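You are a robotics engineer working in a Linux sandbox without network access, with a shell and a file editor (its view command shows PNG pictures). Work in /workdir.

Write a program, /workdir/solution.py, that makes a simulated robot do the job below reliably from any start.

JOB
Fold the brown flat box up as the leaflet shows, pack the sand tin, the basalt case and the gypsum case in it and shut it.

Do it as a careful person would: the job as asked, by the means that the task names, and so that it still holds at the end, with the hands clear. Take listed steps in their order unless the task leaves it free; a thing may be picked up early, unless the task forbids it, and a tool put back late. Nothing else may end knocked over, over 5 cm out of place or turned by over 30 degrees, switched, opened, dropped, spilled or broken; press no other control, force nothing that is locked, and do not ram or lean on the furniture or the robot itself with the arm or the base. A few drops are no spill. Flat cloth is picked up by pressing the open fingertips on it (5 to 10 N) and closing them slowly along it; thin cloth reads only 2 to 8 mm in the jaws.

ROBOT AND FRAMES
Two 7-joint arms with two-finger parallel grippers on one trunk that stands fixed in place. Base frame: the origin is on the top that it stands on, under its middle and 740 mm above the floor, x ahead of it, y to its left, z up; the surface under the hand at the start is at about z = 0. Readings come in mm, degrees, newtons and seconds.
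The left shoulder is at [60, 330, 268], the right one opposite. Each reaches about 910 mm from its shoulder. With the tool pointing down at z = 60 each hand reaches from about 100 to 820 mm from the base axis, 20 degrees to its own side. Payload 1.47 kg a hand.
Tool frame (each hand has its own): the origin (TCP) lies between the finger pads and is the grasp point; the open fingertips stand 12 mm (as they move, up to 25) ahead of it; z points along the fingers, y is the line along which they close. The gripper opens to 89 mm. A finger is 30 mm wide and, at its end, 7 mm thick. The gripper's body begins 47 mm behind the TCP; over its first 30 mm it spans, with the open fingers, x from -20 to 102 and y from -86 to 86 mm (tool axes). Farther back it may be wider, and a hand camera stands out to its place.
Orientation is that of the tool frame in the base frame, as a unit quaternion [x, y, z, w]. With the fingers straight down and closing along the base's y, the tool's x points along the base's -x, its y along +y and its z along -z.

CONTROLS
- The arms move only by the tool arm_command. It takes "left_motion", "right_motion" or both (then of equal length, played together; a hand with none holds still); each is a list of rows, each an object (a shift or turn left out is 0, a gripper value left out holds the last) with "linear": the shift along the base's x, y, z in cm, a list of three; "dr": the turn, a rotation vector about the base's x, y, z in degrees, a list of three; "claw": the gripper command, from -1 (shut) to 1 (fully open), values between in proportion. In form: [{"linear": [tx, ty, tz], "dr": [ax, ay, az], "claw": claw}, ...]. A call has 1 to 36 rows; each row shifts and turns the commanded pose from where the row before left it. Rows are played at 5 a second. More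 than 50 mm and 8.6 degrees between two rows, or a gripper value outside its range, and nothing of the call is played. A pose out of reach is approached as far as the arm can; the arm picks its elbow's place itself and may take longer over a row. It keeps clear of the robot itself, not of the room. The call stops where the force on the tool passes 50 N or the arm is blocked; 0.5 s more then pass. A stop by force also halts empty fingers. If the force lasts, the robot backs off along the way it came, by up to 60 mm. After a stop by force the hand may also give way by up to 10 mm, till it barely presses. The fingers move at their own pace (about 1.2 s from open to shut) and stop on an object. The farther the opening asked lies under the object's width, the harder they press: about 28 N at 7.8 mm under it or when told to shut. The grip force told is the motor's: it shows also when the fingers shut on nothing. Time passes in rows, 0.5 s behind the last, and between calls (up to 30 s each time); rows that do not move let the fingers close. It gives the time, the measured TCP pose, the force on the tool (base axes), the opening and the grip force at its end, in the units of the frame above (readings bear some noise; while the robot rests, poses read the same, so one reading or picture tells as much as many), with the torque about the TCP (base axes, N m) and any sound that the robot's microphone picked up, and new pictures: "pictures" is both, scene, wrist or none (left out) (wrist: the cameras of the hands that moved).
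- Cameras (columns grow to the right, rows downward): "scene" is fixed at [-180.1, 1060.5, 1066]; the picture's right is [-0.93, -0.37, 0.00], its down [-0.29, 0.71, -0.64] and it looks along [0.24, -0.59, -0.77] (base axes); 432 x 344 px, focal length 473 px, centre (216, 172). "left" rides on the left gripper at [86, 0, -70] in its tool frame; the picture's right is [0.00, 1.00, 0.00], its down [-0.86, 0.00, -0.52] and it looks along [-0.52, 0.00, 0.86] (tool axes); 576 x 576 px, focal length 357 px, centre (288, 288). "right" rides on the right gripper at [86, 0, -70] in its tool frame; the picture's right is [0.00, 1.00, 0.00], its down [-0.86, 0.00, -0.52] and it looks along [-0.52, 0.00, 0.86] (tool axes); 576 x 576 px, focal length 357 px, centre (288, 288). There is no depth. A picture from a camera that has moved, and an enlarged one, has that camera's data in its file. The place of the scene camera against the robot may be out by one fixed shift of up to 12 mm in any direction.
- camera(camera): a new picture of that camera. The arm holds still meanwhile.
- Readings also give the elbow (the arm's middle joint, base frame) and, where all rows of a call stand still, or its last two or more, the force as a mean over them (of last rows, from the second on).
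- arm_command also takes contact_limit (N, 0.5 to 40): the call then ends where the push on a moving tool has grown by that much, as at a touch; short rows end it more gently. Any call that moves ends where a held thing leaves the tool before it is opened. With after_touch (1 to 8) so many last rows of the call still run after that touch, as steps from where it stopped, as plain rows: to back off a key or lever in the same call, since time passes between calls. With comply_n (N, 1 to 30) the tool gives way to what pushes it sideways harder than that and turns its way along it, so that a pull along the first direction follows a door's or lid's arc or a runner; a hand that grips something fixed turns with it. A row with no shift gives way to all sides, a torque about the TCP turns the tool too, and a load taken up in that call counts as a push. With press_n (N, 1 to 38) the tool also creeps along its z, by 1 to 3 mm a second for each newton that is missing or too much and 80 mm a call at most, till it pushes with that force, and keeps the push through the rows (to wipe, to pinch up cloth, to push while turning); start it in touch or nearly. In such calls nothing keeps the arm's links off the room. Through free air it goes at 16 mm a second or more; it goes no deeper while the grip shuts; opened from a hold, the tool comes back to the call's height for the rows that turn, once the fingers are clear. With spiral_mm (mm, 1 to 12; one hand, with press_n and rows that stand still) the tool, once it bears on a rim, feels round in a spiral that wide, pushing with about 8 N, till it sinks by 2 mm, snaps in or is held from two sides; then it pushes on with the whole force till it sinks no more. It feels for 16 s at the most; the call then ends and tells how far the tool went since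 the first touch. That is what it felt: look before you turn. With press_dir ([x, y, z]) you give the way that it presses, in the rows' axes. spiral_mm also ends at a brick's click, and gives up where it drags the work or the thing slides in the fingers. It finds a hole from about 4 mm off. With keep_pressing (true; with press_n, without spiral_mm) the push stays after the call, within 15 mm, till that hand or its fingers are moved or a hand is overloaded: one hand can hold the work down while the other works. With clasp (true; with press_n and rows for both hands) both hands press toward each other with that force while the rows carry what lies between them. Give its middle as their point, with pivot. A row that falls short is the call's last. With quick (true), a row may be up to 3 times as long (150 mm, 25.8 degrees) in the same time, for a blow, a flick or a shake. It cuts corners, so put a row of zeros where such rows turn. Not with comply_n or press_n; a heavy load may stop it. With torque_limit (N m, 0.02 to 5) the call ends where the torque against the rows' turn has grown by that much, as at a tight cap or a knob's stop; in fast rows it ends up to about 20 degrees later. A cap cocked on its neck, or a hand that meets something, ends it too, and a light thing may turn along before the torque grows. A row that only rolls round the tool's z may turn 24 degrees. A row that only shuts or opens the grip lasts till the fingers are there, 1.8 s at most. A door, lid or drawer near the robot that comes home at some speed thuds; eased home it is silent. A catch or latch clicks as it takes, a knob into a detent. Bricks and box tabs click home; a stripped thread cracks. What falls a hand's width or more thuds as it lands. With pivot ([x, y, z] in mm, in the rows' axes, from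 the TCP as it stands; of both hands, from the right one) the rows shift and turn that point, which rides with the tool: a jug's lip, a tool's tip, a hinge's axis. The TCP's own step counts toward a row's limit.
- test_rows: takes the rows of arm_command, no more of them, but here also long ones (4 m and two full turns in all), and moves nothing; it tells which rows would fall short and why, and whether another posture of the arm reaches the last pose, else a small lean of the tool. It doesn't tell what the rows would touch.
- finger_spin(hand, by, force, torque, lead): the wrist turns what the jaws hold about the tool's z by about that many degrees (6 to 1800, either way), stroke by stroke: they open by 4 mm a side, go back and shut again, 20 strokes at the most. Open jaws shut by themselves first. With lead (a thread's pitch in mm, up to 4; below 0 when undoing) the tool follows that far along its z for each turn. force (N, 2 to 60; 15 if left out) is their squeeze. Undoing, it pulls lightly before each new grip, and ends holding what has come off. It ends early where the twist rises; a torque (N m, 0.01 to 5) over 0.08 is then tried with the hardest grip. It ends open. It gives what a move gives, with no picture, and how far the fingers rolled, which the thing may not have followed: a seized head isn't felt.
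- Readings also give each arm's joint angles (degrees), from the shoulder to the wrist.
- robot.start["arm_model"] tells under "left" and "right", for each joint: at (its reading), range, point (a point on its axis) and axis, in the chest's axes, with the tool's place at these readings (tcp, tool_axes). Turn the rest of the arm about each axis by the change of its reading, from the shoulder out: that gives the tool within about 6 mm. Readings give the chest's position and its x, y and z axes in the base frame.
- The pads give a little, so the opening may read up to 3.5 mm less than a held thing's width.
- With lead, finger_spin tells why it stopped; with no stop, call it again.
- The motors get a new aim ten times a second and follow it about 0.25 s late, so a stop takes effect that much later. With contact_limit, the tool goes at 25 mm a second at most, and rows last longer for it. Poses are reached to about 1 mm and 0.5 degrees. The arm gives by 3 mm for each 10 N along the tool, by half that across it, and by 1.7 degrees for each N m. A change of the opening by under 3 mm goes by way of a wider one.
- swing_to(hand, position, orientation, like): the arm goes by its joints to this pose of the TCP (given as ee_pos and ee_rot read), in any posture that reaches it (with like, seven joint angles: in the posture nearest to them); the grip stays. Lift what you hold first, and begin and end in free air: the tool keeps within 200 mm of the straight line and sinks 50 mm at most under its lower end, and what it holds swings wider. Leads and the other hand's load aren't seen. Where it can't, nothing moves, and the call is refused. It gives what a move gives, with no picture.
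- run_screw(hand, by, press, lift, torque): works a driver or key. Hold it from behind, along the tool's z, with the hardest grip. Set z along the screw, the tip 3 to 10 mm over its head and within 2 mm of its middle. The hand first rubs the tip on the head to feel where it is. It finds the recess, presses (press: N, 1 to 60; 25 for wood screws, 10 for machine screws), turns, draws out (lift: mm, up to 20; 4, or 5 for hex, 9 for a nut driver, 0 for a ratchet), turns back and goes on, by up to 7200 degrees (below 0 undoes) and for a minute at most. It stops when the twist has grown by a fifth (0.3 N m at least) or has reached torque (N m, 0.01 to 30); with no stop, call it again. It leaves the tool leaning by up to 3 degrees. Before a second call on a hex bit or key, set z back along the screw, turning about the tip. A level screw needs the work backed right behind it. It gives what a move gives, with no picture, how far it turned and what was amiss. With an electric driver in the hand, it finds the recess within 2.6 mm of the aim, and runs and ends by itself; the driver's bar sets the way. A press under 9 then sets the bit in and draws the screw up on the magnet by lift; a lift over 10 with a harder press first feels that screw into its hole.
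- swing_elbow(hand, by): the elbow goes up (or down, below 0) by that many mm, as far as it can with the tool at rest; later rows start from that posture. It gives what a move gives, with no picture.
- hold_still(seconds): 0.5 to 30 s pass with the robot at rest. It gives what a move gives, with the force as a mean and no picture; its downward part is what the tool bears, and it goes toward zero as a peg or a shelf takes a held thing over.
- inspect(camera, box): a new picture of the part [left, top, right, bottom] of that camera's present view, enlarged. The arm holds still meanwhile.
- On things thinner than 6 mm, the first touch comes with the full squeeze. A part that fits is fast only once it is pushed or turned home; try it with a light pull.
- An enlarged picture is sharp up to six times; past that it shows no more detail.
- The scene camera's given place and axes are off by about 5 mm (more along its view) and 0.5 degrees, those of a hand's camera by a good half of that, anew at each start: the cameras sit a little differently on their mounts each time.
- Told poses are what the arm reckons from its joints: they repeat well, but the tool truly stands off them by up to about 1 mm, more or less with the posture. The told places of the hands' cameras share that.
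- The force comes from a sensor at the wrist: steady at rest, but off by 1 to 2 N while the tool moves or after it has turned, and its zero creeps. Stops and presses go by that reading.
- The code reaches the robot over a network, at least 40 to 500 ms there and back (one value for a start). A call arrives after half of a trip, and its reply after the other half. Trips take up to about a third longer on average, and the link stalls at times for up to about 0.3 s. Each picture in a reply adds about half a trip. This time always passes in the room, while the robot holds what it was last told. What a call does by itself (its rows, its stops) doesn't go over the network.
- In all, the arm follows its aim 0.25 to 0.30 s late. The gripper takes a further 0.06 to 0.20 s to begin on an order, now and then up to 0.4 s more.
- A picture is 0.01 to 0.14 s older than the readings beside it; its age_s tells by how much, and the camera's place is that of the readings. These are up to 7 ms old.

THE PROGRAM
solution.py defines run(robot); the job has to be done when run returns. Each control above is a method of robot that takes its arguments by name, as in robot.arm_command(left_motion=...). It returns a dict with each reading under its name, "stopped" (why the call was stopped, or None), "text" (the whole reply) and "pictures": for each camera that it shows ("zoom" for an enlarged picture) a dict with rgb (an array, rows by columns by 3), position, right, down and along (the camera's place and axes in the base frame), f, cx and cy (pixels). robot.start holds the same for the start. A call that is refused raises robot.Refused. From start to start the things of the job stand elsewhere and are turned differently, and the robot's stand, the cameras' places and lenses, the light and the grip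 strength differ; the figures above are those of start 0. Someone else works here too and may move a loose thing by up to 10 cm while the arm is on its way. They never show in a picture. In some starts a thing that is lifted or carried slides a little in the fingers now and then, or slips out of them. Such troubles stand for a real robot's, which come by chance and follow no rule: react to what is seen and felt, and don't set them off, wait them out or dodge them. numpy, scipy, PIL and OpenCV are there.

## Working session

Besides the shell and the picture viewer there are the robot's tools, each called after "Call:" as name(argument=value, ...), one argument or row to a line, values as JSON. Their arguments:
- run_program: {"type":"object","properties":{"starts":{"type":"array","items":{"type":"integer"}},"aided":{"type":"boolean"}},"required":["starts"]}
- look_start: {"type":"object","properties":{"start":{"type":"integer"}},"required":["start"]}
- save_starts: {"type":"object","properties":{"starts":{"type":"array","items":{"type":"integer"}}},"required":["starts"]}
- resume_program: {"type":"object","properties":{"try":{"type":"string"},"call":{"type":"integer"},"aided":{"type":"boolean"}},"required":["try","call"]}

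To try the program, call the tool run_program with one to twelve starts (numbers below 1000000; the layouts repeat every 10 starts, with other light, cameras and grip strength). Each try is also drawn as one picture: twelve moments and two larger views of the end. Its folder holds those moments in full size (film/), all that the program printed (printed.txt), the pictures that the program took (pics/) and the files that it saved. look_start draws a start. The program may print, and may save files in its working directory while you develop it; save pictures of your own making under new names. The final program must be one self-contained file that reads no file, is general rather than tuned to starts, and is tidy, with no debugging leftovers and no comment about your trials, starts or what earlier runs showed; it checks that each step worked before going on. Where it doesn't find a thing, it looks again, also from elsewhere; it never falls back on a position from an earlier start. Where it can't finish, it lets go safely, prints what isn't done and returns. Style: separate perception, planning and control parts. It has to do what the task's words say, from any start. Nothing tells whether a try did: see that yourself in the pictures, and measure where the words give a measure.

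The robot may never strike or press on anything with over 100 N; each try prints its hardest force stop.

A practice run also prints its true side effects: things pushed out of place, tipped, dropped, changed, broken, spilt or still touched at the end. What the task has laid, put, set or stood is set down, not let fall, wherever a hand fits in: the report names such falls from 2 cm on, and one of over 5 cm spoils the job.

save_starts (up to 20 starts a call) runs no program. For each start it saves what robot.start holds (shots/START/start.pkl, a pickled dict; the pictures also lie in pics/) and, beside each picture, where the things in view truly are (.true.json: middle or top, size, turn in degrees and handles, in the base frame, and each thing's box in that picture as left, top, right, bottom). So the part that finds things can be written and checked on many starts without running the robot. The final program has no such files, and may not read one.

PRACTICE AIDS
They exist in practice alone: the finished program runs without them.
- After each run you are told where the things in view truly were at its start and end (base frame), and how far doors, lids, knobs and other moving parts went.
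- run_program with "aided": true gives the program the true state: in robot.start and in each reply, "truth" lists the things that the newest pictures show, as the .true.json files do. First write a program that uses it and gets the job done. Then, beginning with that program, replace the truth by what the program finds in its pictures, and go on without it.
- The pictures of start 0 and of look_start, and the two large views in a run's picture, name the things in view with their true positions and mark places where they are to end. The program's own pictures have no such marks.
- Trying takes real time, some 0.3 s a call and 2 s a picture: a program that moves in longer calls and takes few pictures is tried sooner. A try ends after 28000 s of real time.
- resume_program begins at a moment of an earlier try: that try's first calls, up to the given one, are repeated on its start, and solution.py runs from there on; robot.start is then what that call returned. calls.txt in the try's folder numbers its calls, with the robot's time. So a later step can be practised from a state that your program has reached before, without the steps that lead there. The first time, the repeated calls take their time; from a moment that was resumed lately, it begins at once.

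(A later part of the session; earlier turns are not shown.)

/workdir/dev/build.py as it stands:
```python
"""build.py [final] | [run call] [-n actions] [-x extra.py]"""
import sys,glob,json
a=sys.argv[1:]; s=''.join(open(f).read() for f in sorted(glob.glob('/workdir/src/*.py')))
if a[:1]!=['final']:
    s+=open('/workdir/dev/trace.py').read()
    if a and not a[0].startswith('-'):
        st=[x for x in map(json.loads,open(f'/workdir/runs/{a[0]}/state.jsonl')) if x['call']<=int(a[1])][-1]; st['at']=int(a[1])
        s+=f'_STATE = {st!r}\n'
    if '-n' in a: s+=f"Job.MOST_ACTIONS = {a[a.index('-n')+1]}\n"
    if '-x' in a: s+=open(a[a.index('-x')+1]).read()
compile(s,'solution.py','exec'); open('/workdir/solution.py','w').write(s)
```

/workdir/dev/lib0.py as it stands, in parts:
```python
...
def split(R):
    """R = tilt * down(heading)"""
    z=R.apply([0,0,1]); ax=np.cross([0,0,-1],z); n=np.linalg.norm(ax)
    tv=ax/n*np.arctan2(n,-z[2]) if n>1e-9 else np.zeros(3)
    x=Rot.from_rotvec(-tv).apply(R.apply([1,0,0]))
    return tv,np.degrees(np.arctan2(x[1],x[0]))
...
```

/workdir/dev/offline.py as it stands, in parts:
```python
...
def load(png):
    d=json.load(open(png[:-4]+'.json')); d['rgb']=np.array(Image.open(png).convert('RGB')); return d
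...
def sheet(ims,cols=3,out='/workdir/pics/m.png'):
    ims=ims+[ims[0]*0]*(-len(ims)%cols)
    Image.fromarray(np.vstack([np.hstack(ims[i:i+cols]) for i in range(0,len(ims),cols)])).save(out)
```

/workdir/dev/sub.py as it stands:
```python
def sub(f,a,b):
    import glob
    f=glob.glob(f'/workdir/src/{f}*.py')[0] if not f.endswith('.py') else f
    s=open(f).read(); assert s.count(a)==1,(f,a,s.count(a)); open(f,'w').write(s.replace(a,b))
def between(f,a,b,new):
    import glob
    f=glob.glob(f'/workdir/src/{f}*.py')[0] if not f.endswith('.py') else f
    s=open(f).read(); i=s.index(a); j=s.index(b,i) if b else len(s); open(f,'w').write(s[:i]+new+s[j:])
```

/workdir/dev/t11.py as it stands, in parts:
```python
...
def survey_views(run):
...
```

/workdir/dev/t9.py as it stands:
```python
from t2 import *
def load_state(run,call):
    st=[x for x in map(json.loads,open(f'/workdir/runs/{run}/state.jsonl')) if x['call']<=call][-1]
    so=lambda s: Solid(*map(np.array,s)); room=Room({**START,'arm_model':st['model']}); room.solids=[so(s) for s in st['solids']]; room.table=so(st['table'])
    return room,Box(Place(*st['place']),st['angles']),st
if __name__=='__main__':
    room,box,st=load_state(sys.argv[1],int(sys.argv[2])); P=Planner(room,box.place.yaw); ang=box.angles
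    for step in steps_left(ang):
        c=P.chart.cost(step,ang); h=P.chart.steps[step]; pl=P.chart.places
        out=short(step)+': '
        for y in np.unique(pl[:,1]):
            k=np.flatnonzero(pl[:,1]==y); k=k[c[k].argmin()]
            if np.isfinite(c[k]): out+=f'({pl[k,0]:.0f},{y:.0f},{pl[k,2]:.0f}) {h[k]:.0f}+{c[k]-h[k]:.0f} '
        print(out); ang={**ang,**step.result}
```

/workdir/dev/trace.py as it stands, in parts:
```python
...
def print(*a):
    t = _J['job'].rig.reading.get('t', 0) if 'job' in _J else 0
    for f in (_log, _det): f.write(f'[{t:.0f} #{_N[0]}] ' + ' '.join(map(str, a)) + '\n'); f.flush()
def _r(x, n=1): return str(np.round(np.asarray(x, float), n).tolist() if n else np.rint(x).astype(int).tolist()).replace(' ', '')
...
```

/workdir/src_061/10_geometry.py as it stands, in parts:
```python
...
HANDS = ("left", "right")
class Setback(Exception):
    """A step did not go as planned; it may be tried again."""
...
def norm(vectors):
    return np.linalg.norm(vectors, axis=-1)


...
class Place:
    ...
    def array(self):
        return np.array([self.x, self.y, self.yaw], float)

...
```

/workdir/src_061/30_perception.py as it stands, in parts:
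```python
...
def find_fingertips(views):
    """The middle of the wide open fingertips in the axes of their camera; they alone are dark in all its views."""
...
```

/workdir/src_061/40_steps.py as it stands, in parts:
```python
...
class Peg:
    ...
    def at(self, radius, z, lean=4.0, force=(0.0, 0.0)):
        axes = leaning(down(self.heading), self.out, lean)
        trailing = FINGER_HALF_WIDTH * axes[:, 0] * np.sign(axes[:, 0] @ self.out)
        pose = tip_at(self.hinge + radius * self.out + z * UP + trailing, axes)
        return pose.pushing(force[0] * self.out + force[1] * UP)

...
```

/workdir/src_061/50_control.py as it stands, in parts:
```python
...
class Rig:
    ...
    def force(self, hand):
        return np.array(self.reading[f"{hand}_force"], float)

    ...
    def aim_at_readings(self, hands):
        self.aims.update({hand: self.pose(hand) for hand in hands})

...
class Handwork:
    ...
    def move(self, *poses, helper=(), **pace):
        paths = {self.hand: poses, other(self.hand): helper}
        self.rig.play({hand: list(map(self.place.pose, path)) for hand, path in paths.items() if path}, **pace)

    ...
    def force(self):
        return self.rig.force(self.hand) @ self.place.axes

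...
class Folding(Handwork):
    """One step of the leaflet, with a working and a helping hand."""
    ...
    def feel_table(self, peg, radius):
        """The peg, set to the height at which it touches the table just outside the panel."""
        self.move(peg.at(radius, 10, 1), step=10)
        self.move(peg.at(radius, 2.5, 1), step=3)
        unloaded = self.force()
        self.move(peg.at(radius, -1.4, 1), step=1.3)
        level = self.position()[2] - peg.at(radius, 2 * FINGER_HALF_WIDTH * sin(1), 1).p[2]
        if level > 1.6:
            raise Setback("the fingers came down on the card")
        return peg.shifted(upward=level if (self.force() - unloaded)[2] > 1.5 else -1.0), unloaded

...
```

```bash
cd /workdir && python3 - <<'E'
import glob,json,numpy as np
np.set_printoptions(suppress=True,precision=1,linewidth=200)
for d in sorted(glob.glob('runs/061_start*'))+glob.glob('runs/057_start14[13]'):
    s=json.loads(open(d+'/state.jsonl').readline())
    print(d[-3:],np.ravel(s['mounts']['left']),np.ravel(s['mounts']['right']), open(d+'/log.txt').readline().split()[-1])
E
sed -n 1,245p src/30_perception.py; cat dev/t11.py | head -20; cat dev/offline.py
```

```text
160 [  2.1  19.9 109.3   0.2  -0.    0.1  -0.1   0.   -0.1] [  0.2  19.3 104.    0.6   0.1   0.   -0.   -0.   -0.1] 1.00
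161 [ -1.3  20.2 108.3  -0.    0.   -0.1   0.    0.1  -0.1] [ -1.2  17.5 106.   -0.   -0.    0.2  -0.1  -0.1  -0.1] 0.99
162 [  1.6  17.7 106.2  -0.    0.3  -0.2  -0.   -0.1   0.1] [ -2.6  17.1 107.6  -0.2  -0.2  -0.1  -0.1   0.    0. ] 1.00
163 [-6.2 13.3 97.1  1.1 -1.3  0.1 -0.1  0.2  0.3] [  2.   18.2 111.    0.2  -0.1   0.1   0.    0.1   0.1] 0.83
164 [  1.3  18.7 110.    0.1  -0.2   0.2  -0.2  -0.3   0. ] [ 0.1 24.2 99.   0.2 -0.1 -0.3  0.1  0.2  0.1] 0.99
165 [ -0.2  20.5 109.3  -0.   -0.3   0.5  -0.2  -0.2  -0.2] [  3.2  19.5 106.1  -0.1  -0.1  -0.    0.1  -0.   -0.2] 0.99
166 [ -2.8  21.3 101.1   0.1   0.    0.4   0.1  -0.1  -0. ] [ -1.2  22.  103.7   0.3  -0.2   0.1  -0.    0.1   0.1] 1.00
167 [  2.4  17.2 108.3  -0.1   0.1   0.    0.   -0.    0. ] [ -0.8  18.8 106.    0.1   0.4  -0.2  -0.1  -0.    0. ] 0.99
168 [ -1.8  19.1 106.4  -0.2   0.1   0.    0.    0.1  -0.1] [ -0.1  21.4 113.    0.1   0.1   0.1  -0.1   0.   -0.1] 1.00
169 [ -1.9  22.5 109.5   0.   -0.1  -0.1  -0.1  -0.1  -0.1] [  0.2  21.2 106.    0.2  -0.2   0.    0.    0.1  -0. ] 1.00
141 [  0.3  18.7 108.   -0.3  -0.   -0.3   0.1   0.1   0. ] [  0.9  23.5 103.   -0.2   0.1   0.2   0.1  -0.1   0.2] 0.99
143 [  0.1  19.6 106.   -0.4  -0.    0.3   0.1   0.2   0. ] [  0.7  22.6 105.3  -0.   -0.1  -0.    0.1  -0.1   0. ] 1.00
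# ======================================================================
# Perception
# ======================================================================

CARD_WARMTH = 0.10     # (red - blue) over the sum of the colours, above which a pixel is card
LEAFLET_SIZE = (420.0, 200.0, 270.0)
TABLE_DEPTH = 695.0
TIPS_MIDDLE, TIPS_APART = vec(0, 20.0, 107.3), 98.3   # of the wide open fingers, in the camera's told axes
# A camera's mount has three rows: where it sees the middle of the fingertips, how it is turned
# on the hand, and how the hand is turned in the arm's plane. They are uncertain by so much:
MOUNT_SPREAD = (0.2, 0.2, 0.5, 0.4, 0.4, 0.4, 0.2, 0.2, 0.2)


class View:
    """A picture of a hand camera: its geometry, and what each pixel shows."""

    def __init__(self, picture, hand, azimuth, gap, screens, mount):
        self.hand, self.arm_axes, self.focal = hand, turn(azimuth * UP), picture["f"]
        self.centre = np.array([picture["cx"], picture["cy"]]) - 0.5
        self.told = (np.array(picture["position"], float),
                     np.stack([picture["right"], picture["down"], picture["along"]], 1))
        self.remount(mount)
        rgb = np.asarray(picture["rgb"], np.float32)
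        self.shape = rgb.shape[:2]
        self.clear = ~self.screened(screens, gap)
        value = rgb.mean(2)
        neutral = self.clear & (np.ptp(rgb, axis=2) < 0.2 * value)
        neutral = neutral if neutral.sum() > 2000 else np.ones_like(neutral)
        white = np.median(rgb[neutral & (value >= np.percentile(value[neutral], 70))], 0)
        self.rgb = rgb / np.clip(white, 0.9 * white.mean(), 1.1 * white.mean())
        self.warmth = self.rgb[..., 0] - self.rgb[..., 2]
        smooth = cv2.GaussianBlur(self.rgb, (0, 0), 0.8)
        self.hue, self.saturation, self.value = cv2.split(cv2.cvtColor(smooth, cv2.COLOR_RGB2HSV))
        self.card = ((smooth[..., 0] - smooth[..., 2] > CARD_WARMTH * smooth.sum(2) + 0.01)
                     & (self.hue > 17) & (self.hue < 55))
        self.evidence = (self.clear * np.where(self.card, 1.0, -1.0 * (self.value > 0.25))).astype(np.float32)

    def remount(self, mount):
        """Corrects the told place and axes of the camera."""
        tips, own_turn, arm_turn = mount
        self.axes = turn(self.arm_axes @ arm_turn) @ self.told[1] @ turn(own_turn)
        self.position = self.told[0] + self.told[1] @ TIPS_MIDDLE - self.axes @ tips

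    def screened(self, balls, gap):
        """The pixels that the robot's body or this hand's own fingers may cover."""
        rows, columns = self.shape
        pixels = grid(np.arange(2, rows, 4), np.arange(2, columns, 4))[:, ::-1]
        to_balls = balls[:, :3] - self.position
        along = self.rays(pixels) @ to_balls.T
        hit = ((along > 0) & ((to_balls ** 2).sum(1) - along ** 2 < balls[:, 3] ** 2)).any(1)
        across, below = abs(pixels[:, 0] - self.centre[0]) / self.focal, (pixels[:, 1] - self.centre[1]) / self.focal
        depth = 97 + 0.86 * tip_reach(gap)
        past_tips = below - (24 - 0.52 * tip_reach(gap)) / depth + 0.03
        inner = gap / 2 / depth
        hit |= (past_tips > 0) & (across > 0.8 * inner - 0.03) & (across < inner + 0.12 + 0.9 * past_tips)
        hit |= below > 0.72
        return cv2.resize(hit.reshape(rows // 4, -1).astype(np.uint8), (columns, rows)) > 0

    def project(self, points):
        local = (points - self.position) @ self.axes
        return self.centre + self.focal * local[..., :2] / np.maximum(local[..., 2:], 5.0)

    def rays(self, pixels):
        local = np.concatenate([(pixels - self.centre) / self.focal, np.ones_like(pixels[..., :1])], -1)
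        return (local / norm(local)[..., None]) @ self.axes.T

    def on_level(self, pixels, z):
        rays = self.rays(pixels)
        return self.position + rays * (z - self.position[2]) / np.minimum(rays[..., 2:], -1e-3)

    def read(self, image, pixels):
        """The image's values at the nearest pixels, zero outside it."""
        column, row = np.rint(pixels[..., 0]).astype(int), np.rint(pixels[..., 1]).astype(int)
        inside = (column >= 0) & (column < self.shape[1]) & (row >= 0) & (row < self.shape[0])
        return image[row * inside, column * inside] * inside


def find_fingertips(views):
    """The middle of the wide open fingertips in the axes of their camera; they alone are dark in all its views."""
    dark = np.clip((0.62 - np.percentile([view.value for view in views], 85, axis=0)) / 0.3, 0, 1)
    rows, columns = np.indices(dark.shape) - views[0].centre[::-1, None, None]
    tips = []
    for side in (-1, 1):
        finger = dark * (side * columns > 0) * (rows > 20)
        area = np.cumsum(finger.sum(1))
        end = finger * ((area > 60) & (area < 230))[:, None]
        tips.append(vec((end * columns).sum() / max(end.sum(), 1), np.interp(60, area, rows[:, 0] + 0.5), views[0].focal))
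    middle = np.mean(tips, 0) * TIPS_APART / max(norm(tips[1] - tips[0]), 1)
    return middle if norm(middle - TIPS_MIDDLE) < 22 else TIPS_MIDDLE


# ---------------------------------------------------------------- the box

def silhouette(view, box):
    mask, frames = np.zeros(view.shape, np.uint8), box.frames()
    for name, outline in OUTLINES.items():
        axes, shift = frames[name]
        for face in (-CARD / 2, 0, CARD / 2):
            corners = view.project((outline + face * UP) @ axes.T + shift)
            cv2.fillPoly(mask, [np.rint(corners * 8).astype(np.int32)], 1, shift=3)
    return mask


def likeness(views, box):
    """Pixels of card less pixels of other things within the box's silhouettes."""
    return sum(float(view.evidence[silhouette(view, box) > 0].sum()) for view in views)


def search_place(views, angles, places):
    """Of these places, the one where a box with these angles covers the most card."""
    points = folded(SURFACE, angles)[::2]
    blurred = [cv2.GaussianBlur(view.evidence, (0, 0), 3) for view in views]
    scores = [sum(view.read(image, view.project(placed(part, points))).sum(1) for view, image in zip(views, blurred))
              for part in np.array_split(places, len(places) // 500 + 1)]
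    return Place(*places[np.argmax(np.concatenate(scores))])


def search_angles(views, box, choices):
    """The box with the best of these choices of crease angles."""
    return max((box.bent(choice) for choice in choices), key=lambda candidate: likeness(views, candidate))


def card_middle(views):
    """The middle of the largest patch of card on the table, or None."""
    xs, ys = np.arange(-500, 900, 8), np.arange(-900, 900, 8)
    cells = grid(xs, ys, [CARD])
    votes = sum(view.read(view.evidence, view.project(cells)) for view in views).reshape(len(xs), -1)
    patches = cv2.morphologyEx((votes > 0).astype(np.uint8), cv2.MORPH_OPEN, np.ones((7, 7)))
    count, labels = cv2.connectedComponents(patches)
    if count < 2:
        return None
    best = max(range(1, count), key=lambda label: votes[labels == label].sum())
    return cells[labels.ravel() == best].mean(0)


class Contour:
    """Points on the box's silhouette in one view, matched with the edge of the card that is seen there."""

    def __init__(self, view, box, reach):
        self.view = view
        names = np.concatenate([[name] * len(points) for name, (points, _) in EDGE_SAMPLES.items()] * 2)
        flat, along = (np.concatenate([sample[k] for sample in EDGE_SAMPLES.values()] * 2) for k in (0, 1))
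        self.panels = np.array([list(PANELS).index(name) for name in names])
        middle = self.project(box, flat)
        tangents = self.project(box, flat + along) - middle
        normals = tangents[:, ::-1] * [1, -1] / np.maximum(norm(tangents), 1e-6)[:, None]
        normals[len(normals) // 2:] *= -1
        outer_face = np.sign(((self.project(box, flat + UP) - middle) * normals).sum(1))
        flat = flat + np.outer(outer_face, UP) * CARD / 2
        pixels = self.project(box, flat)
        mask = silhouette(view, box)
        keep = norm(tangents) > 0.2
        for offset in (1.8, 3.5, 6):
            keep &= view.read(mask, pixels + offset * normals) == 0
            keep &= view.read(view.clear, pixels + offset * normals) & view.read(view.clear, pixels - offset * normals)
        self.expected = self.panels[keep]
        offsets, found = self.edges(pixels[keep], normals[keep], reach)
        keep = np.flatnonzero(keep)[found]
        self.panels, self.flat, self.normals = self.panels[keep], flat[keep], normals[keep]
        self.seen = pixels[keep] + offsets[found, None] * self.normals

    def project(self, box, flat):
        frames = box.frames()
        axes, shifts = (np.array([frames[name][k] for name in PANELS])[self.panels] for k in (0, 1))
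        return self.view.project(np.einsum("nij,nj->ni", axes, flat) + shifts)

    def edges(self, pixels, normals, reach):
        """Along each normal, how far out the card ends, and whether it does so within reach."""
        steps = np.arange(-reach - 4, reach + 4.1, 0.5)
        lines = pixels[:, None] + steps[:, None] * normals[:, None]
        card = self.view.read(self.view.card, lines).astype(float)
        sums = np.cumsum(card, 1)
        drop = (2 * sums[:, 8:-8] - sums[:, 2:-14] - sums[:, 14:-2]) / 6
        best = np.argmax(drop - 0.01 * abs(steps[8:-8]), 1)
        rows = np.arange(len(pixels))
        near = lines[rows[:, None], best[:, None] + np.arange(1, 16)]
        warmth = map_coordinates(self.view.warmth, [near[..., 1], near[..., 0]], order=1, mode="nearest")
        inner, outer = warmth[:, :3].mean(1, keepdims=True), warmth[:, -3:].mean(1, keepdims=True)
        share = np.clip((warmth[:, 3:-3] - outer) / np.maximum(inner - outer, 1e-3), -0.1, 1.1)
        return steps[best + 4] - 0.25 + share.sum(1) / 2, drop[rows, best] > 0.6

    def misses(self, box):
        return ((self.project(box, self.flat) - self.seen) * self.normals).sum(1)


def fit_box(views, box, slack=None, mounts=None):
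    """Refines the box's place, the angles named in slack and, if given, the cameras' mounts."""
    slack, hands = slack or {}, list(mounts or ())
    spread = np.concatenate([[20, 20, 5], list(slack.values())] + [MOUNT_SPREAD] * len(hands))
    prior = np.concatenate([box.place.array, [box.angles[name] for name in slack]]
                           + [mounts[hand].ravel() for hand in hands])

    def apply(values):
        for hand, mount in zip(hands, values[3 + len(slack):].reshape(-1, 3, 3)):
            mounts[hand] = mount
        for view in views if hands else ():
            view.remount(mounts[view.hand])
        return Box(Place(*values[:3]), {**box.angles, **dict(zip(slack, values[3:]))})

    def residuals(change):
        trial = apply(prior + change * spread)
        misses = np.concatenate([contour.misses(trial) for contour in contours])
        tempered = np.sign(misses) * reach / 4 * np.sqrt(np.log1p((4 * misses / reach) ** 2))   # against false edges
        return np.concatenate([tempered, change])

    change = np.zeros_like(prior)
    for reach in (24, 18, 14, 8, 4, 3) if hands else (14, 8, 4, 3):
        contours = [Contour(view, apply(prior + change * spread), reach) for view in views]
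        change = least_squares(residuals, change, max_nfev=12).x
    return apply(prior + change * spread)


def agreement(views, box, within=2.5):
    """The share of the box's silhouette that is seen within so many mm of where it should be."""
    expected = matched = 0
    for view in views:
        pixels = max(2.0, within * view.focal / view.position[2])
        contour = Contour(view, box, np.ceil(pixels) + 1)
        expected += len(contour.expected)
        matched += (abs(contour.misses(box)) < pixels).sum()
    return (matched + 5) / (expected + 5)


def places_around(place, reach, slant):
    shifts = np.linspace(-reach, reach, 17)
    return place.array + grid(shifts, shifts, np.linspace(-slant, slant, 9))


def find_box(views, angles):
    """The box with these angles, wherever it is."""
    middle = card_middle(views)
    if middle is None:
        raise Setback("no card is seen")
    centre, boxes = folded(SURFACE, angles).mean(0), []
    for yaw in range(0, 360, 60):
        place = Place(*(middle - Place(0, 0, yaw).point(centre))[:2], yaw)
        for reach, slant in ((100, 28), (20, 6)):
            place = search_place(views, angles, places_around(place, reach, slant))
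        boxes.append(Box(place, angles))
    boxes = sorted(boxes, key=lambda box: likeness(views, box))[-3:]
    return max((fit_box(views, box) for box in boxes), key=lambda box: agreement(views, box))


def track_box(views, box, outcomes):
    """The box at or near its last place, with its angles as they are or as in one of the outcomes."""
from t9 import *
def survey_views(run):
    st=json.loads(open(f'/workdir/runs/{run}/state.jsonl').readline())
    n=sum(1 for l in open(f'/workdir/runs/{run}/calls.txt') if l.split()[-1]=='camera' and int(l.split()[0])<=st['call'])
    nums=sorted({int(os.path.basename(f).split('_')[0]) for f in glob.glob(f'/workdir/runs/{run}/pics/*t.png')})[1:n+1]
    out=[]
    for a,b in zip(nums[::2],nums[1::2]):
        D={h:load(f'/workdir/runs/{run}/pics/{k:03d}_{h}.png') for h,k in zip(HANDS,(a,b))}
        poses={h:Pose(*tcp(D[h]),89) for h in HANDS}
        out+=[View(D[h],h,ARMS[h].posture(poses[h])[0],89,ROOM.screens(h,poses),M0()) for h in HANDS]
    return out,st
ROOM=Room(START)
RUNS=[os.path.basename(d) for d in sorted(glob.glob('/workdir/runs/05[45]*'))]
if __name__=='__main__':
    ims=[]
    for run in RUNS[-4:-1]:
        V,st=survey_views(run)
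        for h in HANDS:
            b=np.percentile([v.value for v in V if v.hand==h],75,axis=0)
            ims.append(cv2.cvtColor(np.clip(b[300:440,60:516]*230,0,255).astype(np.uint8),cv2.COLOR_GRAY2RGB))
import glob,json,pickle,time,sys,os
from PIL import Image
src=''.join(open(f).read() for f in sorted(glob.glob('/workdir/src/*.py')))
open('/tmp/sol.py','w').write(src); sys.path.insert(0,'/tmp')
from sol import *
np.set_printoptions(suppress=True,linewidth=200,precision=1)
START=pickle.load(open('/workdir/shots/2/start.pkl','rb'))
ARMS={h:Arm(h,START) for h in HANDS}
CAM=np.array([[0,1,0],[-.857,0,-.515],[-.515,0,.857]]).T
def M0(t=TIPS_MIDDLE): return np.vstack([t,np.zeros((2,3))])
def load(png):
    d=json.load(open(png[:-4]+'.json')); d['rgb']=np.array(Image.open(png).convert('RGB')); return d
def tcp(d):
    A=np.stack([d['right'],d['down'],d['along']],1)@CAM.T
    return np.array(d['position'])-A@[86,0,-70],A
def views_of(run,gap=89,sel=None,mounts=None):
    out=[]
    for f in sorted(glob.glob(f'/workdir/runs/{run}/pics/*t.png')):
        if sel and not sel(int(os.path.basename(f).split('_')[0])): continue
        h='left' if f.endswith('left.png') else 'right'; d=load(f)
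        balls=[MAST_BALLS]+[a.column for a in ARMS.values()]
        for k in HANDS:
            g=f.replace(h,k)
            if os.path.exists(g):
                p,A=tcp(load(g)); b=np.c_[ARMS[k].balls(p[None],A[None],gap)[0][0],BALL_RADII]
                balls.append(b[:len(ARM_RADII)] if k==h else b)
        v=View(d,h,bearing(tcp(d)[0]-ARMS[h].shoulder),gap,np.concatenate(balls),mounts[h] if mounts else M0()); v.file=f; out.append(v)
    return out
def truth(s):
    T={}
    for k in (s%10,s%10+10):
        for x in glob.glob(f'/workdir/shots/{k}/pics/*.true.json'):
            d=json.load(open(x))
            for t in (d if isinstance(d,list) else d.get('things',d)): T.setdefault(t['name'],t)
    return T
def draw(view,box,reach=4,scale=1.5):
    im=np.clip(view.rgb*190,0,255).astype(np.uint8); im[~view.clear]//=2
    im=cv2.resize(im,None,fx=scale,fy=scale); c=Contour(view,box,reach)
    fr=box.frames()
    for n,o in OUTLINES.items():
        cv2.polylines(im,[np.rint(((view.project(o@fr[n][0].T+fr[n][1])+.5)*scale-.5)*8).astype(np.int32)],True,(0,0,255),1,cv2.LINE_AA,3)
    for p,m in zip(c.seen,c.misses(box)): cv2.circle(im,tuple(int(x) for x in np.rint((p+.5)*scale-.5)),1,(0,255,0) if abs(m)<1 else (255,0,0),-1)
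    return im
def sheet(ims,cols=3,out='/workdir/pics/m.png'):
    ims=ims+[ims[0]*0]*(-len(ims)%cols)
    Image.fromarray(np.vstack([np.hstack(ims[i:i+cols]) for i in range(0,len(ims),cols)])).save(out)
```

```bash
cd /workdir/dev && cat > t21.py <<'E'
from t11 import *
out={}
for d in sorted(glob.glob('/workdir/runs/05[4579]*')+glob.glob('/workdir/runs/061*')):
    run=os.path.basename(d)
    try: V,st=survey_views(run)
    except Exception as e: continue
    for h in HANDS:
        W=[v for v in V[:16] if v.hand==h]
        out[run[-3:],h]=(np.array([v.value for v in W]).astype(np.float16),W[0].centre,W[0].focal,find_fingertips(W))
pickle.dump(out,open('/tmp/tips.pkl','wb'))
ims=[]
for k in (('163','left'),('163','right'),('164','right'),('151','left')):
    for q in (85,100):
        b=np.percentile(out[k][0].astype(float),q,axis=0)
        ims.append(cv2.cvtColor(np.clip(b[290:460]*200,0,255).astype(np.uint8),cv2.COLOR_GRAY2RGB))
sheet(ims,2); print(len(out))
E
python3 t21.py
```

```text
86
```

View /workdir/pics/m.png

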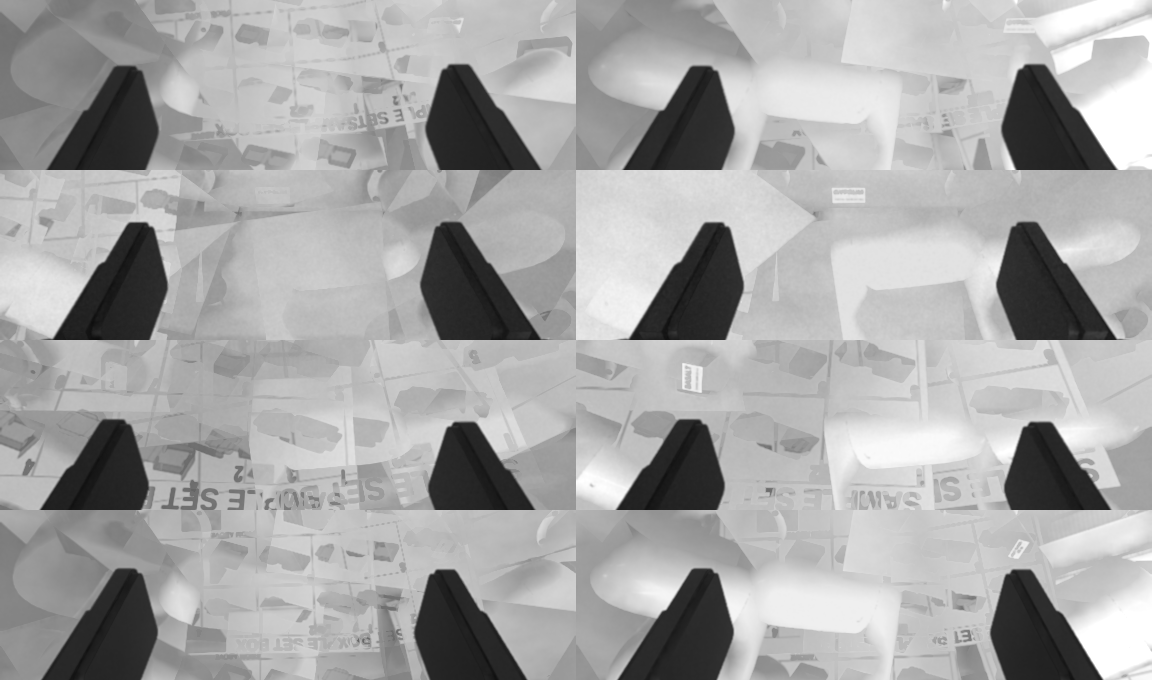

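```bash
cd /workdir/dev && python3 - <<'E'
from sub import *
sub('30','''        finger = dark * (side * columns > 0) * (rows > 20)
''','''        labels = cv2.connectedComponents(((dark > 0.9) & (side * columns > 0) & (rows > 20)).astype(np.uint8))[1]
        largest = labels == 1 + np.argmax(np.bincount(labels.ravel(), minlength=2)[1:])
        finger = dark * cv2.dilate(largest.astype(np.uint8), np.ones((5, 5)))
''')
sub('50','''self.move(peg.at(radius, -1.4, 1), step=1.3)''','''self.move(peg.at(radius, -1.4, 1), step=0.5)''')
E
cat > t22.py <<'E'
from offline import *
import types
D=pickle.load(open('/tmp/tips.pkl','rb')); A=[]
for k,(vals,c,f,old) in D.items():
    new=find_fingertips([types.SimpleNamespace(value=v.astype(np.float32),centre=c,focal=f) for v in vals]); A.append(new)
    if norm(new-old)>0.15: print(k,old,new)
print(np.mean(A,0),np.std(A,0),np.min(A,0),np.max(A,0))
E
python3 t22.py; cd ..; cat > dev/x5.py <<'E'
def _feel(self, peg, radius):
    for step in (0.5,0.5,0.5,0.3,0.8,1.3,1.3,1.3):
        self.move(peg.at(radius, 10, 1), step=10)
        self.move(peg.at(radius, 2.5, 1), step=3)
        try: self.move(peg.at(radius, -1.4, 1), step=step)
        except Setback: self.rig.aim_at_readings([self.hand])
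        print('step',step,_r(self.force()),[l for l in self.rig.reading['text'].split('\n') if l.startswith(('hardest','stops so'))])
    raise Setback('test')
Folding.feel_table=_feel
E
grep -E "look|FOLD" runs/061_start165/log.txt | grep -B1 "flap" | head -2 | cut -c1-100
```

```text
('121', 'left') [  1.   20.1 107.1] [  1.   20.3 107.2]
('126', 'right') [ -0.7  20.8 104.6] [ -0.3  21.  105.3]
('127', 'right') [ -2.8  22.2 102.3] [ -1.5  22.8 105.1]
('128', 'right') [ -1.6  20.8 101. ] [ -0.3  21.4 103.7]
('129', 'left') [  2.7  21.6 107. ] [  3.   21.5 106.5]
('130', 'left') [-0.  22.  97.8] [-0.2 22.1 98.2]
('131', 'left') [  3.4  18.5 108.2] [  3.7  19.  108.9]
('142', 'right') [  0.3  23.  105.4] [  0.4  23.  105.6]
('146', 'right') [ -1.2  20.8 108.7] [ -1.   20.9 109.2]
('150', 'left') [  2.4  25.  106.3] [  2.3  25.  106.6]
('161', 'left') [ -1.5  19.8 108.7] [ -1.5  20.3 108.9]
('163', 'left') [-6.3 13.3 89.3] [  1.2  20.7 105.6]
('166', 'right') [ -1.6  21.8 102.4] [ -0.1  22.5 105.7]
('169', 'left') [ -1.8  22.5 109. ] [ -2.   22.6 109.3]
('169', 'right') [ -0.2  20.8 103.9] [  1.2  21.4 106.9]
[  0.1  20.3 106.7] [1.7 1.8 3.4] [-3.6 16.8 97.3] [  3.7  25.  114.8]
[1049 #460] look [240,226,172] agree 0.98
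[1061 #466] FOLD raise the lid's flap r [-40,390] h 90 helper [-40,170] h 0
```

```bash
cd /workdir && python3 dev/build.py 061_start165 460 -n 1 -x dev/x5.py && echo ok
```

```text
ok
```

Call:
resume_program(
  try="061_start165",
  call=460,
)

```text
start 165: the program ran to its end; ended at 1125 s after 42 calls; force stops 0; side effects: none; picture: runs/062_start165/film.png
truly, at the start (base frame, mm): brown flat box middle [163.0, -128.0, 2.0], turned 172.0 degrees; sand tin middle [197.0, 151.0, 10.0], turned 133.0 degrees; brown flat box inside top [163.0, -130.0, 3.0], turned 172.0 degrees; basalt case middle [345.0, 206.0, 10.0], turned 99.0 degrees; gypsum case middle [327.0, 106.0, 10.0], turned 52.0 degrees; box leaflet middle [403.0, -230.0, 133.0], turned -94.0 degrees; brown flat box left side middle [277.0, -145.0, 2.0], turned to 0.0 degrees (shut 90.0, open 0.0); brown flat box left front ear middle [295.0, -24.0, 2.0], turned to -0.0 degrees (shut 90.0, open 0.0); brown flat box left back ear middle [260.0, -264.0, 2.0], turned to 0.0 degrees (shut 90.0, open 0.0); brown flat box front wall middle [180.0, -9.0, 2.0], turned to -0.0 degrees (shut 90.0, open 0.0); brown flat box wall top middle [184.0, 18.0, 2.0], turned to -0.0 degrees (shut 90.0, open 0.0); brown flat box inner wall middle [188.0, 45.0, 2.0], turned to 0.0 degrees (shut 90.0, open 0.0); brown flat box back wall middle [146.0, -248.0, 2.0], turned to -0.0 degrees (shut 90.0, open 0.0); brown flat box left lid wing middle [234.0, -380.0, 2.0], turned to 0.0 degrees (shut 90.0, open 0.0); brown flat box right side middle [48.0, -112.0, 2.0], turned to 0.0 degrees (shut 90.0, open 0.0); brown flat box right front ear middle [66.0, 9.0, 2.0], turned to -0.0 degrees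 (shut 90.0, open 0.0)
truly, at the end (base frame, mm): brown flat box middle [238.0, 231.0, 2.0], turned 172.0 degrees; sand tin middle [249.0, -576.0, 10.0], turned 133.0 degrees; brown flat box inside top [237.0, 230.0, 3.0], turned 172.0 degrees; basalt case middle [526.0, 275.0, 10.0], turned 90.0 degrees; brown flat box left back ear middle [288.0, 128.0, 26.0], turned to 87.2 degrees (shut 90.0, open 0.0); brown flat box back wall middle [220.0, 112.0, 2.0], turned to -0.0 degrees (shut 90.0, open 0.0); brown flat box left lid wing middle [298.0, -20.0, 18.0], turned to 61.1 degrees (shut 90.0, open 0.0); brown flat box lid middle [203.0, -2.0, 2.0], turned to 0.0 degrees (shut 90.0, open 0.0); brown flat box lid flap middle [187.0, -112.0, 2.0], turned to 0.3 degrees (shut 90.0, open 0.0); brown flat box right back ear middle [160.0, 147.0, 26.0], turned to 86.1 degrees (shut 90.0, open 0.0); brown flat box right lid wing middle [108.0, 8.0, 18.0], turned to 62.4 degrees (shut 90.0, open 0.0); box leaflet middle [403.0, -230.0, 133.0], turned -94.0 degrees; brown flat box left side middle [328.0, 218.0, 26.0], turned to 89.8 degrees (shut 90.0, open 0.0); brown flat box right side middle [147.0, 245.0, 26.0], turned to 89.1 degrees (shut 90.0, open 0.0)
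truly, parts that move: brown flat box left side turns from 90 (shut) to 0 (open) degrees: 0 at the start, 0 to 146.6 on the way, 89.8 at the end; brown flat box left front ear turns from 90 (shut) to 0 (open) degrees: -0 at the start, -27.9 to 169 on the way, 89.6 at the end; brown flat box left back ear turns from 90 (shut) to 0 (open) degrees: 0 at the start, -27.9 to 168.3 on the way, 87.2 at the end; brown flat box front wall turns from 90 (shut) to 0 (open) degrees: -0 at the start, -0.1 to 90.5 on the way, 89.5 at the end; brown flat box wall top turns from 90 (shut) to 0 (open) degrees: -0 at the start, -0 to 97.1 on the way, 81.4 at the end; brown flat box inner wall turns from 90 (shut) to 0 (open) degrees: 0 at the start, 0 to 108.5 on the way, 97.6 at the end; brown flat box back wall turns from 90 (shut) to 0 (open) degrees: -0 at the start, -0.3 to 0.3 on the way, -0 at the end; brown flat box left lid wing turns from 90 (shut) to 0 (open) degrees: 0 at the start, 0 to 116.4 on the way, 61.1 at the end
```

```bash
cd /workdir && cut -c1-220 runs/062_start165/log.txt
```

```text
[1052 #464] look [240,226,172] agree 0.98 FW=90 WT=85 IW=95 LS=90 LFE=89 LBE=89 LW=62 RS=90 RFE=89 RBE=89 RW=65
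[1076 #471] FOLD raise the lid's flap r [-40,390] h 90 helper [-40,170] h 0
[1088 #476] step 0.5 [2.5,2.2,6.1] []
[1093 #479] step 0.5 [2.2,1.4,6.2] []
[1097 #482] step 0.5 [2.5,2.0,6.1] []
[1102 #485] step 0.3 [2.3,2.2,6.3] []
[1106 #488] step 0.8 [2.2,2.3,6.2] []
[1109 #491] step 1.3 [2.4,2.4,6.5] []
[1113 #494] step 1.3 [2.5,2.3,6.3] []
[1116 #497] step 1.3 [2.3,1.8,6.7] []
[1116 #497] Setback: test
[1125 #502] END ["raise the lid's flap", 'raise the back wall and the lid', 'lower the lid with its wings inside', 'shut the lid with its flap inside', 'pack the sand tin', 'pack the basalt case', 'pack the gypsum case']
```

```bash
cd /workdir && n=$(grep -n "NOTE swing_to heard" runs/061_start168/detail.txt | head -1 | cut -d: -f1); sed -n "$((n-8)),$((n+2))p" runs/061_start168/detail.txt | sed 's/ q\[[^]]*\]//g'| cut -c1-160; grep -A9 "Setback: stopped" runs/061_start168/log.txt | grep -v NOTE | cut -c1-120; for r in 164 165 168 169; do grep -B5 "no proper hold" runs/061_start$r/detail.txt | sed 's/ q\[[^]]*\]//g'| cut -c1-100 | grep -E "PICK|g[0-9]" | sed -n '2p;5p'; grep -A3 "no proper hold" runs/061_start$r/log.txt | grep PICK; done
```

```text
   1336 #575 swing r [300,-419,160]
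   1338 #576 swing r [388,-133,357]
   1339 #577 swing r [216,63,105]
   1340 #578 l [330.8,257.2,387.8] F[0,0,0] g88.7 | r [217.2,63.9,81.6] F[0,0,-1] g47.9
[1340 #580] SET_DOWN r [216,63,359] 48 lean 0
[1340 #581]   NOTE arm_command stopped in row 18 (right hand): the force on the tool changed by as much as was asked; the commanded pose now lies on the row's l
   1345 #581 r [0.5,0.7,19.0] F[0,0,0] g47.9
   1347 #582 r [0.6,-0.2,79.0] F[0,0,-1] g47.9
[1347 #583]   NOTE swing_to heard: thud / stopped (right hand): the held thing left the tool; the commanded pose is now the measured one
   1350 #583 swing r [387,-133,357]
[1350 #583] Setback: stopped (right hand): the held thing left the tool; the commanded pose is now the measured one
[1350 #583] Setback: stopped (right hand): the held thing left the tool; the commanded pose is now the measured one
[1362 #593] look [257,100,179] agree 0.93 L=14
[1420 #638] PICK_UP r [524,151,0] 48 lean 0
[1431 #646] SET_DOWN r [296,62,359] 48 lean 0
[1448 #654] look [257,100,179] agree 0.90
[1457 #658] PICK_UP l [166,-312,111] 70 lean 28
[1467 #664] SET_DOWN l [225,-275,135] 70 lean 28
[1484 #673] look [257,101,179] agree 0.87 BW=36
[175 #84] PICK_UP r [26,143,-15] 48 lean 0
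   182 #87 r [-0.4,-0.2,3.8] F[0,0,0] g38.8
[270 #145] PICK_UP l [69,220,-9] 70 lean 28
[1348 #589] PICK_UP r [375,-625,45] 48 lean 0
   1354 #592 r [0.7,-0.3,3.9] F[0,0,0] g38.9
[1429 #651] PICK_UP r [319,-705,45] 48 lean 0
[200 #93] PICK_UP r [40,103,2] 70 lean 10
   206 #96 r [-0.5,-1.1,5.1] F[0,0,0] g60.9
[305 #155] PICK_UP r [-12,147,-1] 48 lean 10
[1318 #540] PICK_UP r [200,-575,0] 48 lean 0
   1325 #543 r [-0.6,0.0,3.6] F[0,0,0] g38.8
[1412 #601] PICK_UP r [144,-557,0] 48 lean 0
```

```bash
cd /workdir && cat src/10_geometry.py; sed -n '245,288p;351,400p' src/30_perception.py
```

```text
"""Folds the flat mailer box, packs the three samples into it and shuts it.

Parts: models (geometry, robot, box), perception, planning, control, and the job.
Lengths are in mm, angles in degrees and forces in N.
"""
import collections
import contextlib
import itertools
from dataclasses import dataclass, field, replace

import cv2
import numpy as np
from scipy.ndimage import map_coordinates
from scipy.optimize import least_squares
from scipy.sparse import csr_matrix
from scipy.sparse.csgraph import dijkstra
from scipy.spatial import cKDTree
from scipy.spatial.transform import Rotation

# ======================================================================
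# Models: geometry
# ======================================================================

UP = np.array([0.0, 0.0, 1.0])
HANDS = ("left", "right")


class Setback(Exception):
    """A step did not go as planned; it may be tried again."""


def vec(x, y, z=0.0):
    return np.array([x, y, z], float)


def sin(angle):
    return np.sin(np.radians(angle))


def cos(angle):
    return np.cos(np.radians(angle))


def wrap(angle):
    return (angle + 180.0) % 360.0 - 180.0


def norm(vectors):
    return np.linalg.norm(vectors, axis=-1)


def bearing(vectors):
    return np.degrees(np.arctan2(vectors[..., 1], vectors[..., 0]))


def turn(rotation_vector):
    return Rotation.from_rotvec(rotation_vector, degrees=True).as_matrix()


def turn_between(first, second):
    return Rotation.from_matrix(second @ np.swapaxes(first, -1, -2)).as_rotvec(degrees=True)


def down(heading):
    """Tool axes with the fingers straight down and the camera's side toward the heading."""
    return turn(np.multiply.outer(heading, UP)) * [1.0, -1.0, -1.0]


def leaning(axes, toward, angle):
    """The tool axes with the top of the hand leant toward a level direction."""
    return turn(np.cross(UP, toward) * angle) @ axes


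def other(hand):
    return HANDS[1 - HANDS.index(hand)]


@dataclass(frozen=True, eq=False)
class Pose:
    """A tool pose, with the opening asked for (None: as it is) and the force to exert."""
    p: np.ndarray
    axes: np.ndarray
    gap: float = None
    push: np.ndarray = field(default_factory=lambda: np.zeros(3))

    def moved(self, shift):
        return replace(self, p=self.p + shift)

    def at_height(self, z):
        return Pose(vec(self.p[0], self.p[1], z), self.axes, self.gap)

    def opened(self, gap):
        return replace(self, gap=gap)

    def pushing(self, force):
        return replace(self, push=np.asarray(force, float))


@dataclass(frozen=True)
class Place:
    """Where a thing stands on the table; maps its own frame to the base frame."""
    x: float
    y: float
    yaw: float

    @property
    def origin(self):
        return vec(self.x, self.y)

    @property
    def axes(self):
        c, s = cos(self.yaw), sin(self.yaw)
        return np.array([[c, -s, 0.0], [s, c, 0.0], [0.0, 0.0, 1.0]])

    @property
    def array(self):
        return np.array([self.x, self.y, self.yaw], float)

    def point(self, local):
        return np.asarray(local, float) @ self.axes.T + self.origin

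    def local(self, point):
        return (np.asarray(point, float) - self.origin) @ self.axes

    def pose(self, local):
        return Pose(self.point(local.p), self.axes @ local.axes, local.gap, self.axes @ local.push)


def placed(places, points):
    """Points (k, 3) of a thing's frame for each row (x, y, yaw) of places: (n, k, 3)."""
    c, s = cos(places[:, 2:3]), sin(places[:, 2:3])
    x = places[:, 0:1] + c * points[:, 0] - s * points[:, 1]
    y = places[:, 1:2] + s * points[:, 0] + c * points[:, 1]
    return np.stack([x, y, np.broadcast_to(points[:, 2], x.shape)], -1)


def grid(*ranges):
    return np.stack(np.meshgrid(*ranges, indexing="ij"), -1).reshape(-1, len(ranges)).astype(float)


def distances(first, second):
    """All distances between two sets of points (..., n, 3) and (..., m, 3)."""
    square = (first ** 2).sum(-1)[..., None] + (second ** 2).sum(-1)[..., None, :]
    return np.sqrt(np.maximum(square - 2 * first @ np.swapaxes(second, -1, -2), 0))



def track_box(views, box, outcomes):
    """The box at or near its last place, with its angles as they are or as in one of the outcomes."""
    best = 0, box
    for reach, slant in ((0, 0), (50, 8), (150, 36)):
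        place = search_place(views, box.angles, places_around(box.place, reach, slant)) if reach else box.place
        found = search_angles(views, fit_box(views, Box(place, box.angles)), [{}] + outcomes)
        found = fit_box(views, found, loose_creases(found.angles))
        best = max(best, (agreement(views, found), found), key=lambda scored: scored[0])
        if best[0] > 0.9:
            break
    return best[1]


# ------------------------------------------------------------ the samples

def coloured_patches(view, hues):
    """Outlines of patches of these hues, and whether each has a white label; glare may pale the colour."""
    tinted = ((view.hue - hues[0]) % 360 < hues[1] - hues[0]) & (view.value > 0.1) & view.clear
    for saturation in (0.22, 0.13, 0.08):
        coloured = cv2.dilate((tinted & (view.saturation > saturation)).astype(np.uint8), np.ones((3, 3)))
        for outline in cv2.findContours(coloured, cv2.RETR_EXTERNAL, cv2.CHAIN_APPROX_SIMPLE)[0]:
            hull = cv2.convexHull(outline)
            if cv2.contourArea(hull) > 250:
                inside = cv2.fillConvexPoly(np.zeros(view.shape, np.uint8), hull, 1) > 0
                yield hull[:, 0], np.mean((view.saturation[inside] < 0.2) & (view.value[inside] > 0.4)) > 0.08


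def sample_sightings(view, sample, level):
    """Places of the things of this sample's colour and shape, each with how badly it fits."""
    ways = np.stack([cos(np.arange(0, 360, 10)), sin(np.arange(0, 360, 10))])
    for hull, labelled in coloured_patches(view, sample.hues):
        extent = (hull @ ways).max(0) - 1
        middle = view.on_level((hull.min(0) + hull.max(0)) / 2, level + 15)
        scale = norm(middle - view.position) / view.focal

        def misses(values):
            corners = Place(*values).point(sample.corners) + level * UP
            return ((view.project(corners) @ ways).max(0) - extent) * scale

        if scale < 3 and 800 < cv2.contourArea(hull) * scale ** 2 < 15000:
            fit = min((least_squares(misses, [*middle[:2], yaw], max_nfev=15) for yaw in range(1, sample.symmetry, 60)),
                      key=lambda result: result.cost)
            yield float(np.sqrt(np.mean(fit.fun ** 2))) + scale + 2 * (not labelled), Place(*fit.x)
    first, last = np.percentile(spread[(spread >= first) & (spread <= first + width)], [0.5, 99.5])
    foot = middle @ normal / norm(normal[:2])
    return Solid(np.array([normal, -front, along, -along, UP]), np.array(
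        [middle @ normal, depth - foot, max(last, first + width), max(-first, width - last), height]))


def find_table(views, leaflet):
    """The table top around the robot, and the wall behind the leaflet."""
    ticks = np.arange(-900, 900, 5.0)
    cells = grid(ticks, ticks, [0])
    votes, looks = np.zeros(len(cells)), np.zeros(len(cells))
    for view in views:
        pixels = view.project(cells)
        seen = view.read(view.clear, pixels)
        for share in (0.05, 0.2, 0.35, 0.5):
            seen &= leaflet.distance(cells + share * (view.position - cells)) > 0
        top = view.card | ((view.value > 0.76) & (view.saturation < 0.15))
        votes += seen * np.where(view.read(top, pixels), 1, -1)
        looks += seen
    score = np.where(looks > 0, votes / np.maximum(looks, 1), -0.1).reshape(len(ticks), -1)
    origin, best = len(ticks) // 2, None
    for yaw in np.arange(-12, 12.1, 0.5):
        turned = cv2.warpAffine(score, cv2.getRotationMatrix2D((origin, origin), -yaw, 1), score.shape, borderValue=-1)
        spans = [slice(origin - 10, origin + 30), slice(origin - 60, origin + 60)]
        for axis in (0, 1, 0, 1):
            sums = np.cumsum(turned[:, spans[1]].sum(1) if axis == 0 else turned[spans[0]].sum(0))
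            spans[axis] = slice(np.argmin(sums[:origin]) + 1, origin + np.argmax(sums[origin:]) + 1)
        if best is None or turned[tuple(spans)].sum() > best[0]:
            best = turned[tuple(spans)].sum(), yaw, spans
    _, yaw, (rows, columns) = best
    x, y = Place(0, 0, yaw).axes.T[:2]
    ways = np.array([x, -x, y, -y])
    edges = np.array([ticks[rows.stop - 1], -ticks[rows.start], ticks[columns.stop - 1], -ticks[columns.start]])
    back = np.argmin(ways[:2] @ leaflet.normals[0])
    edges[back] = TABLE_DEPTH - edges[1 - back]   # a pale wall hides that edge
    return Solid(ways, edges), Solid(-ways[[back]], -edges[[back]] - 10)
```

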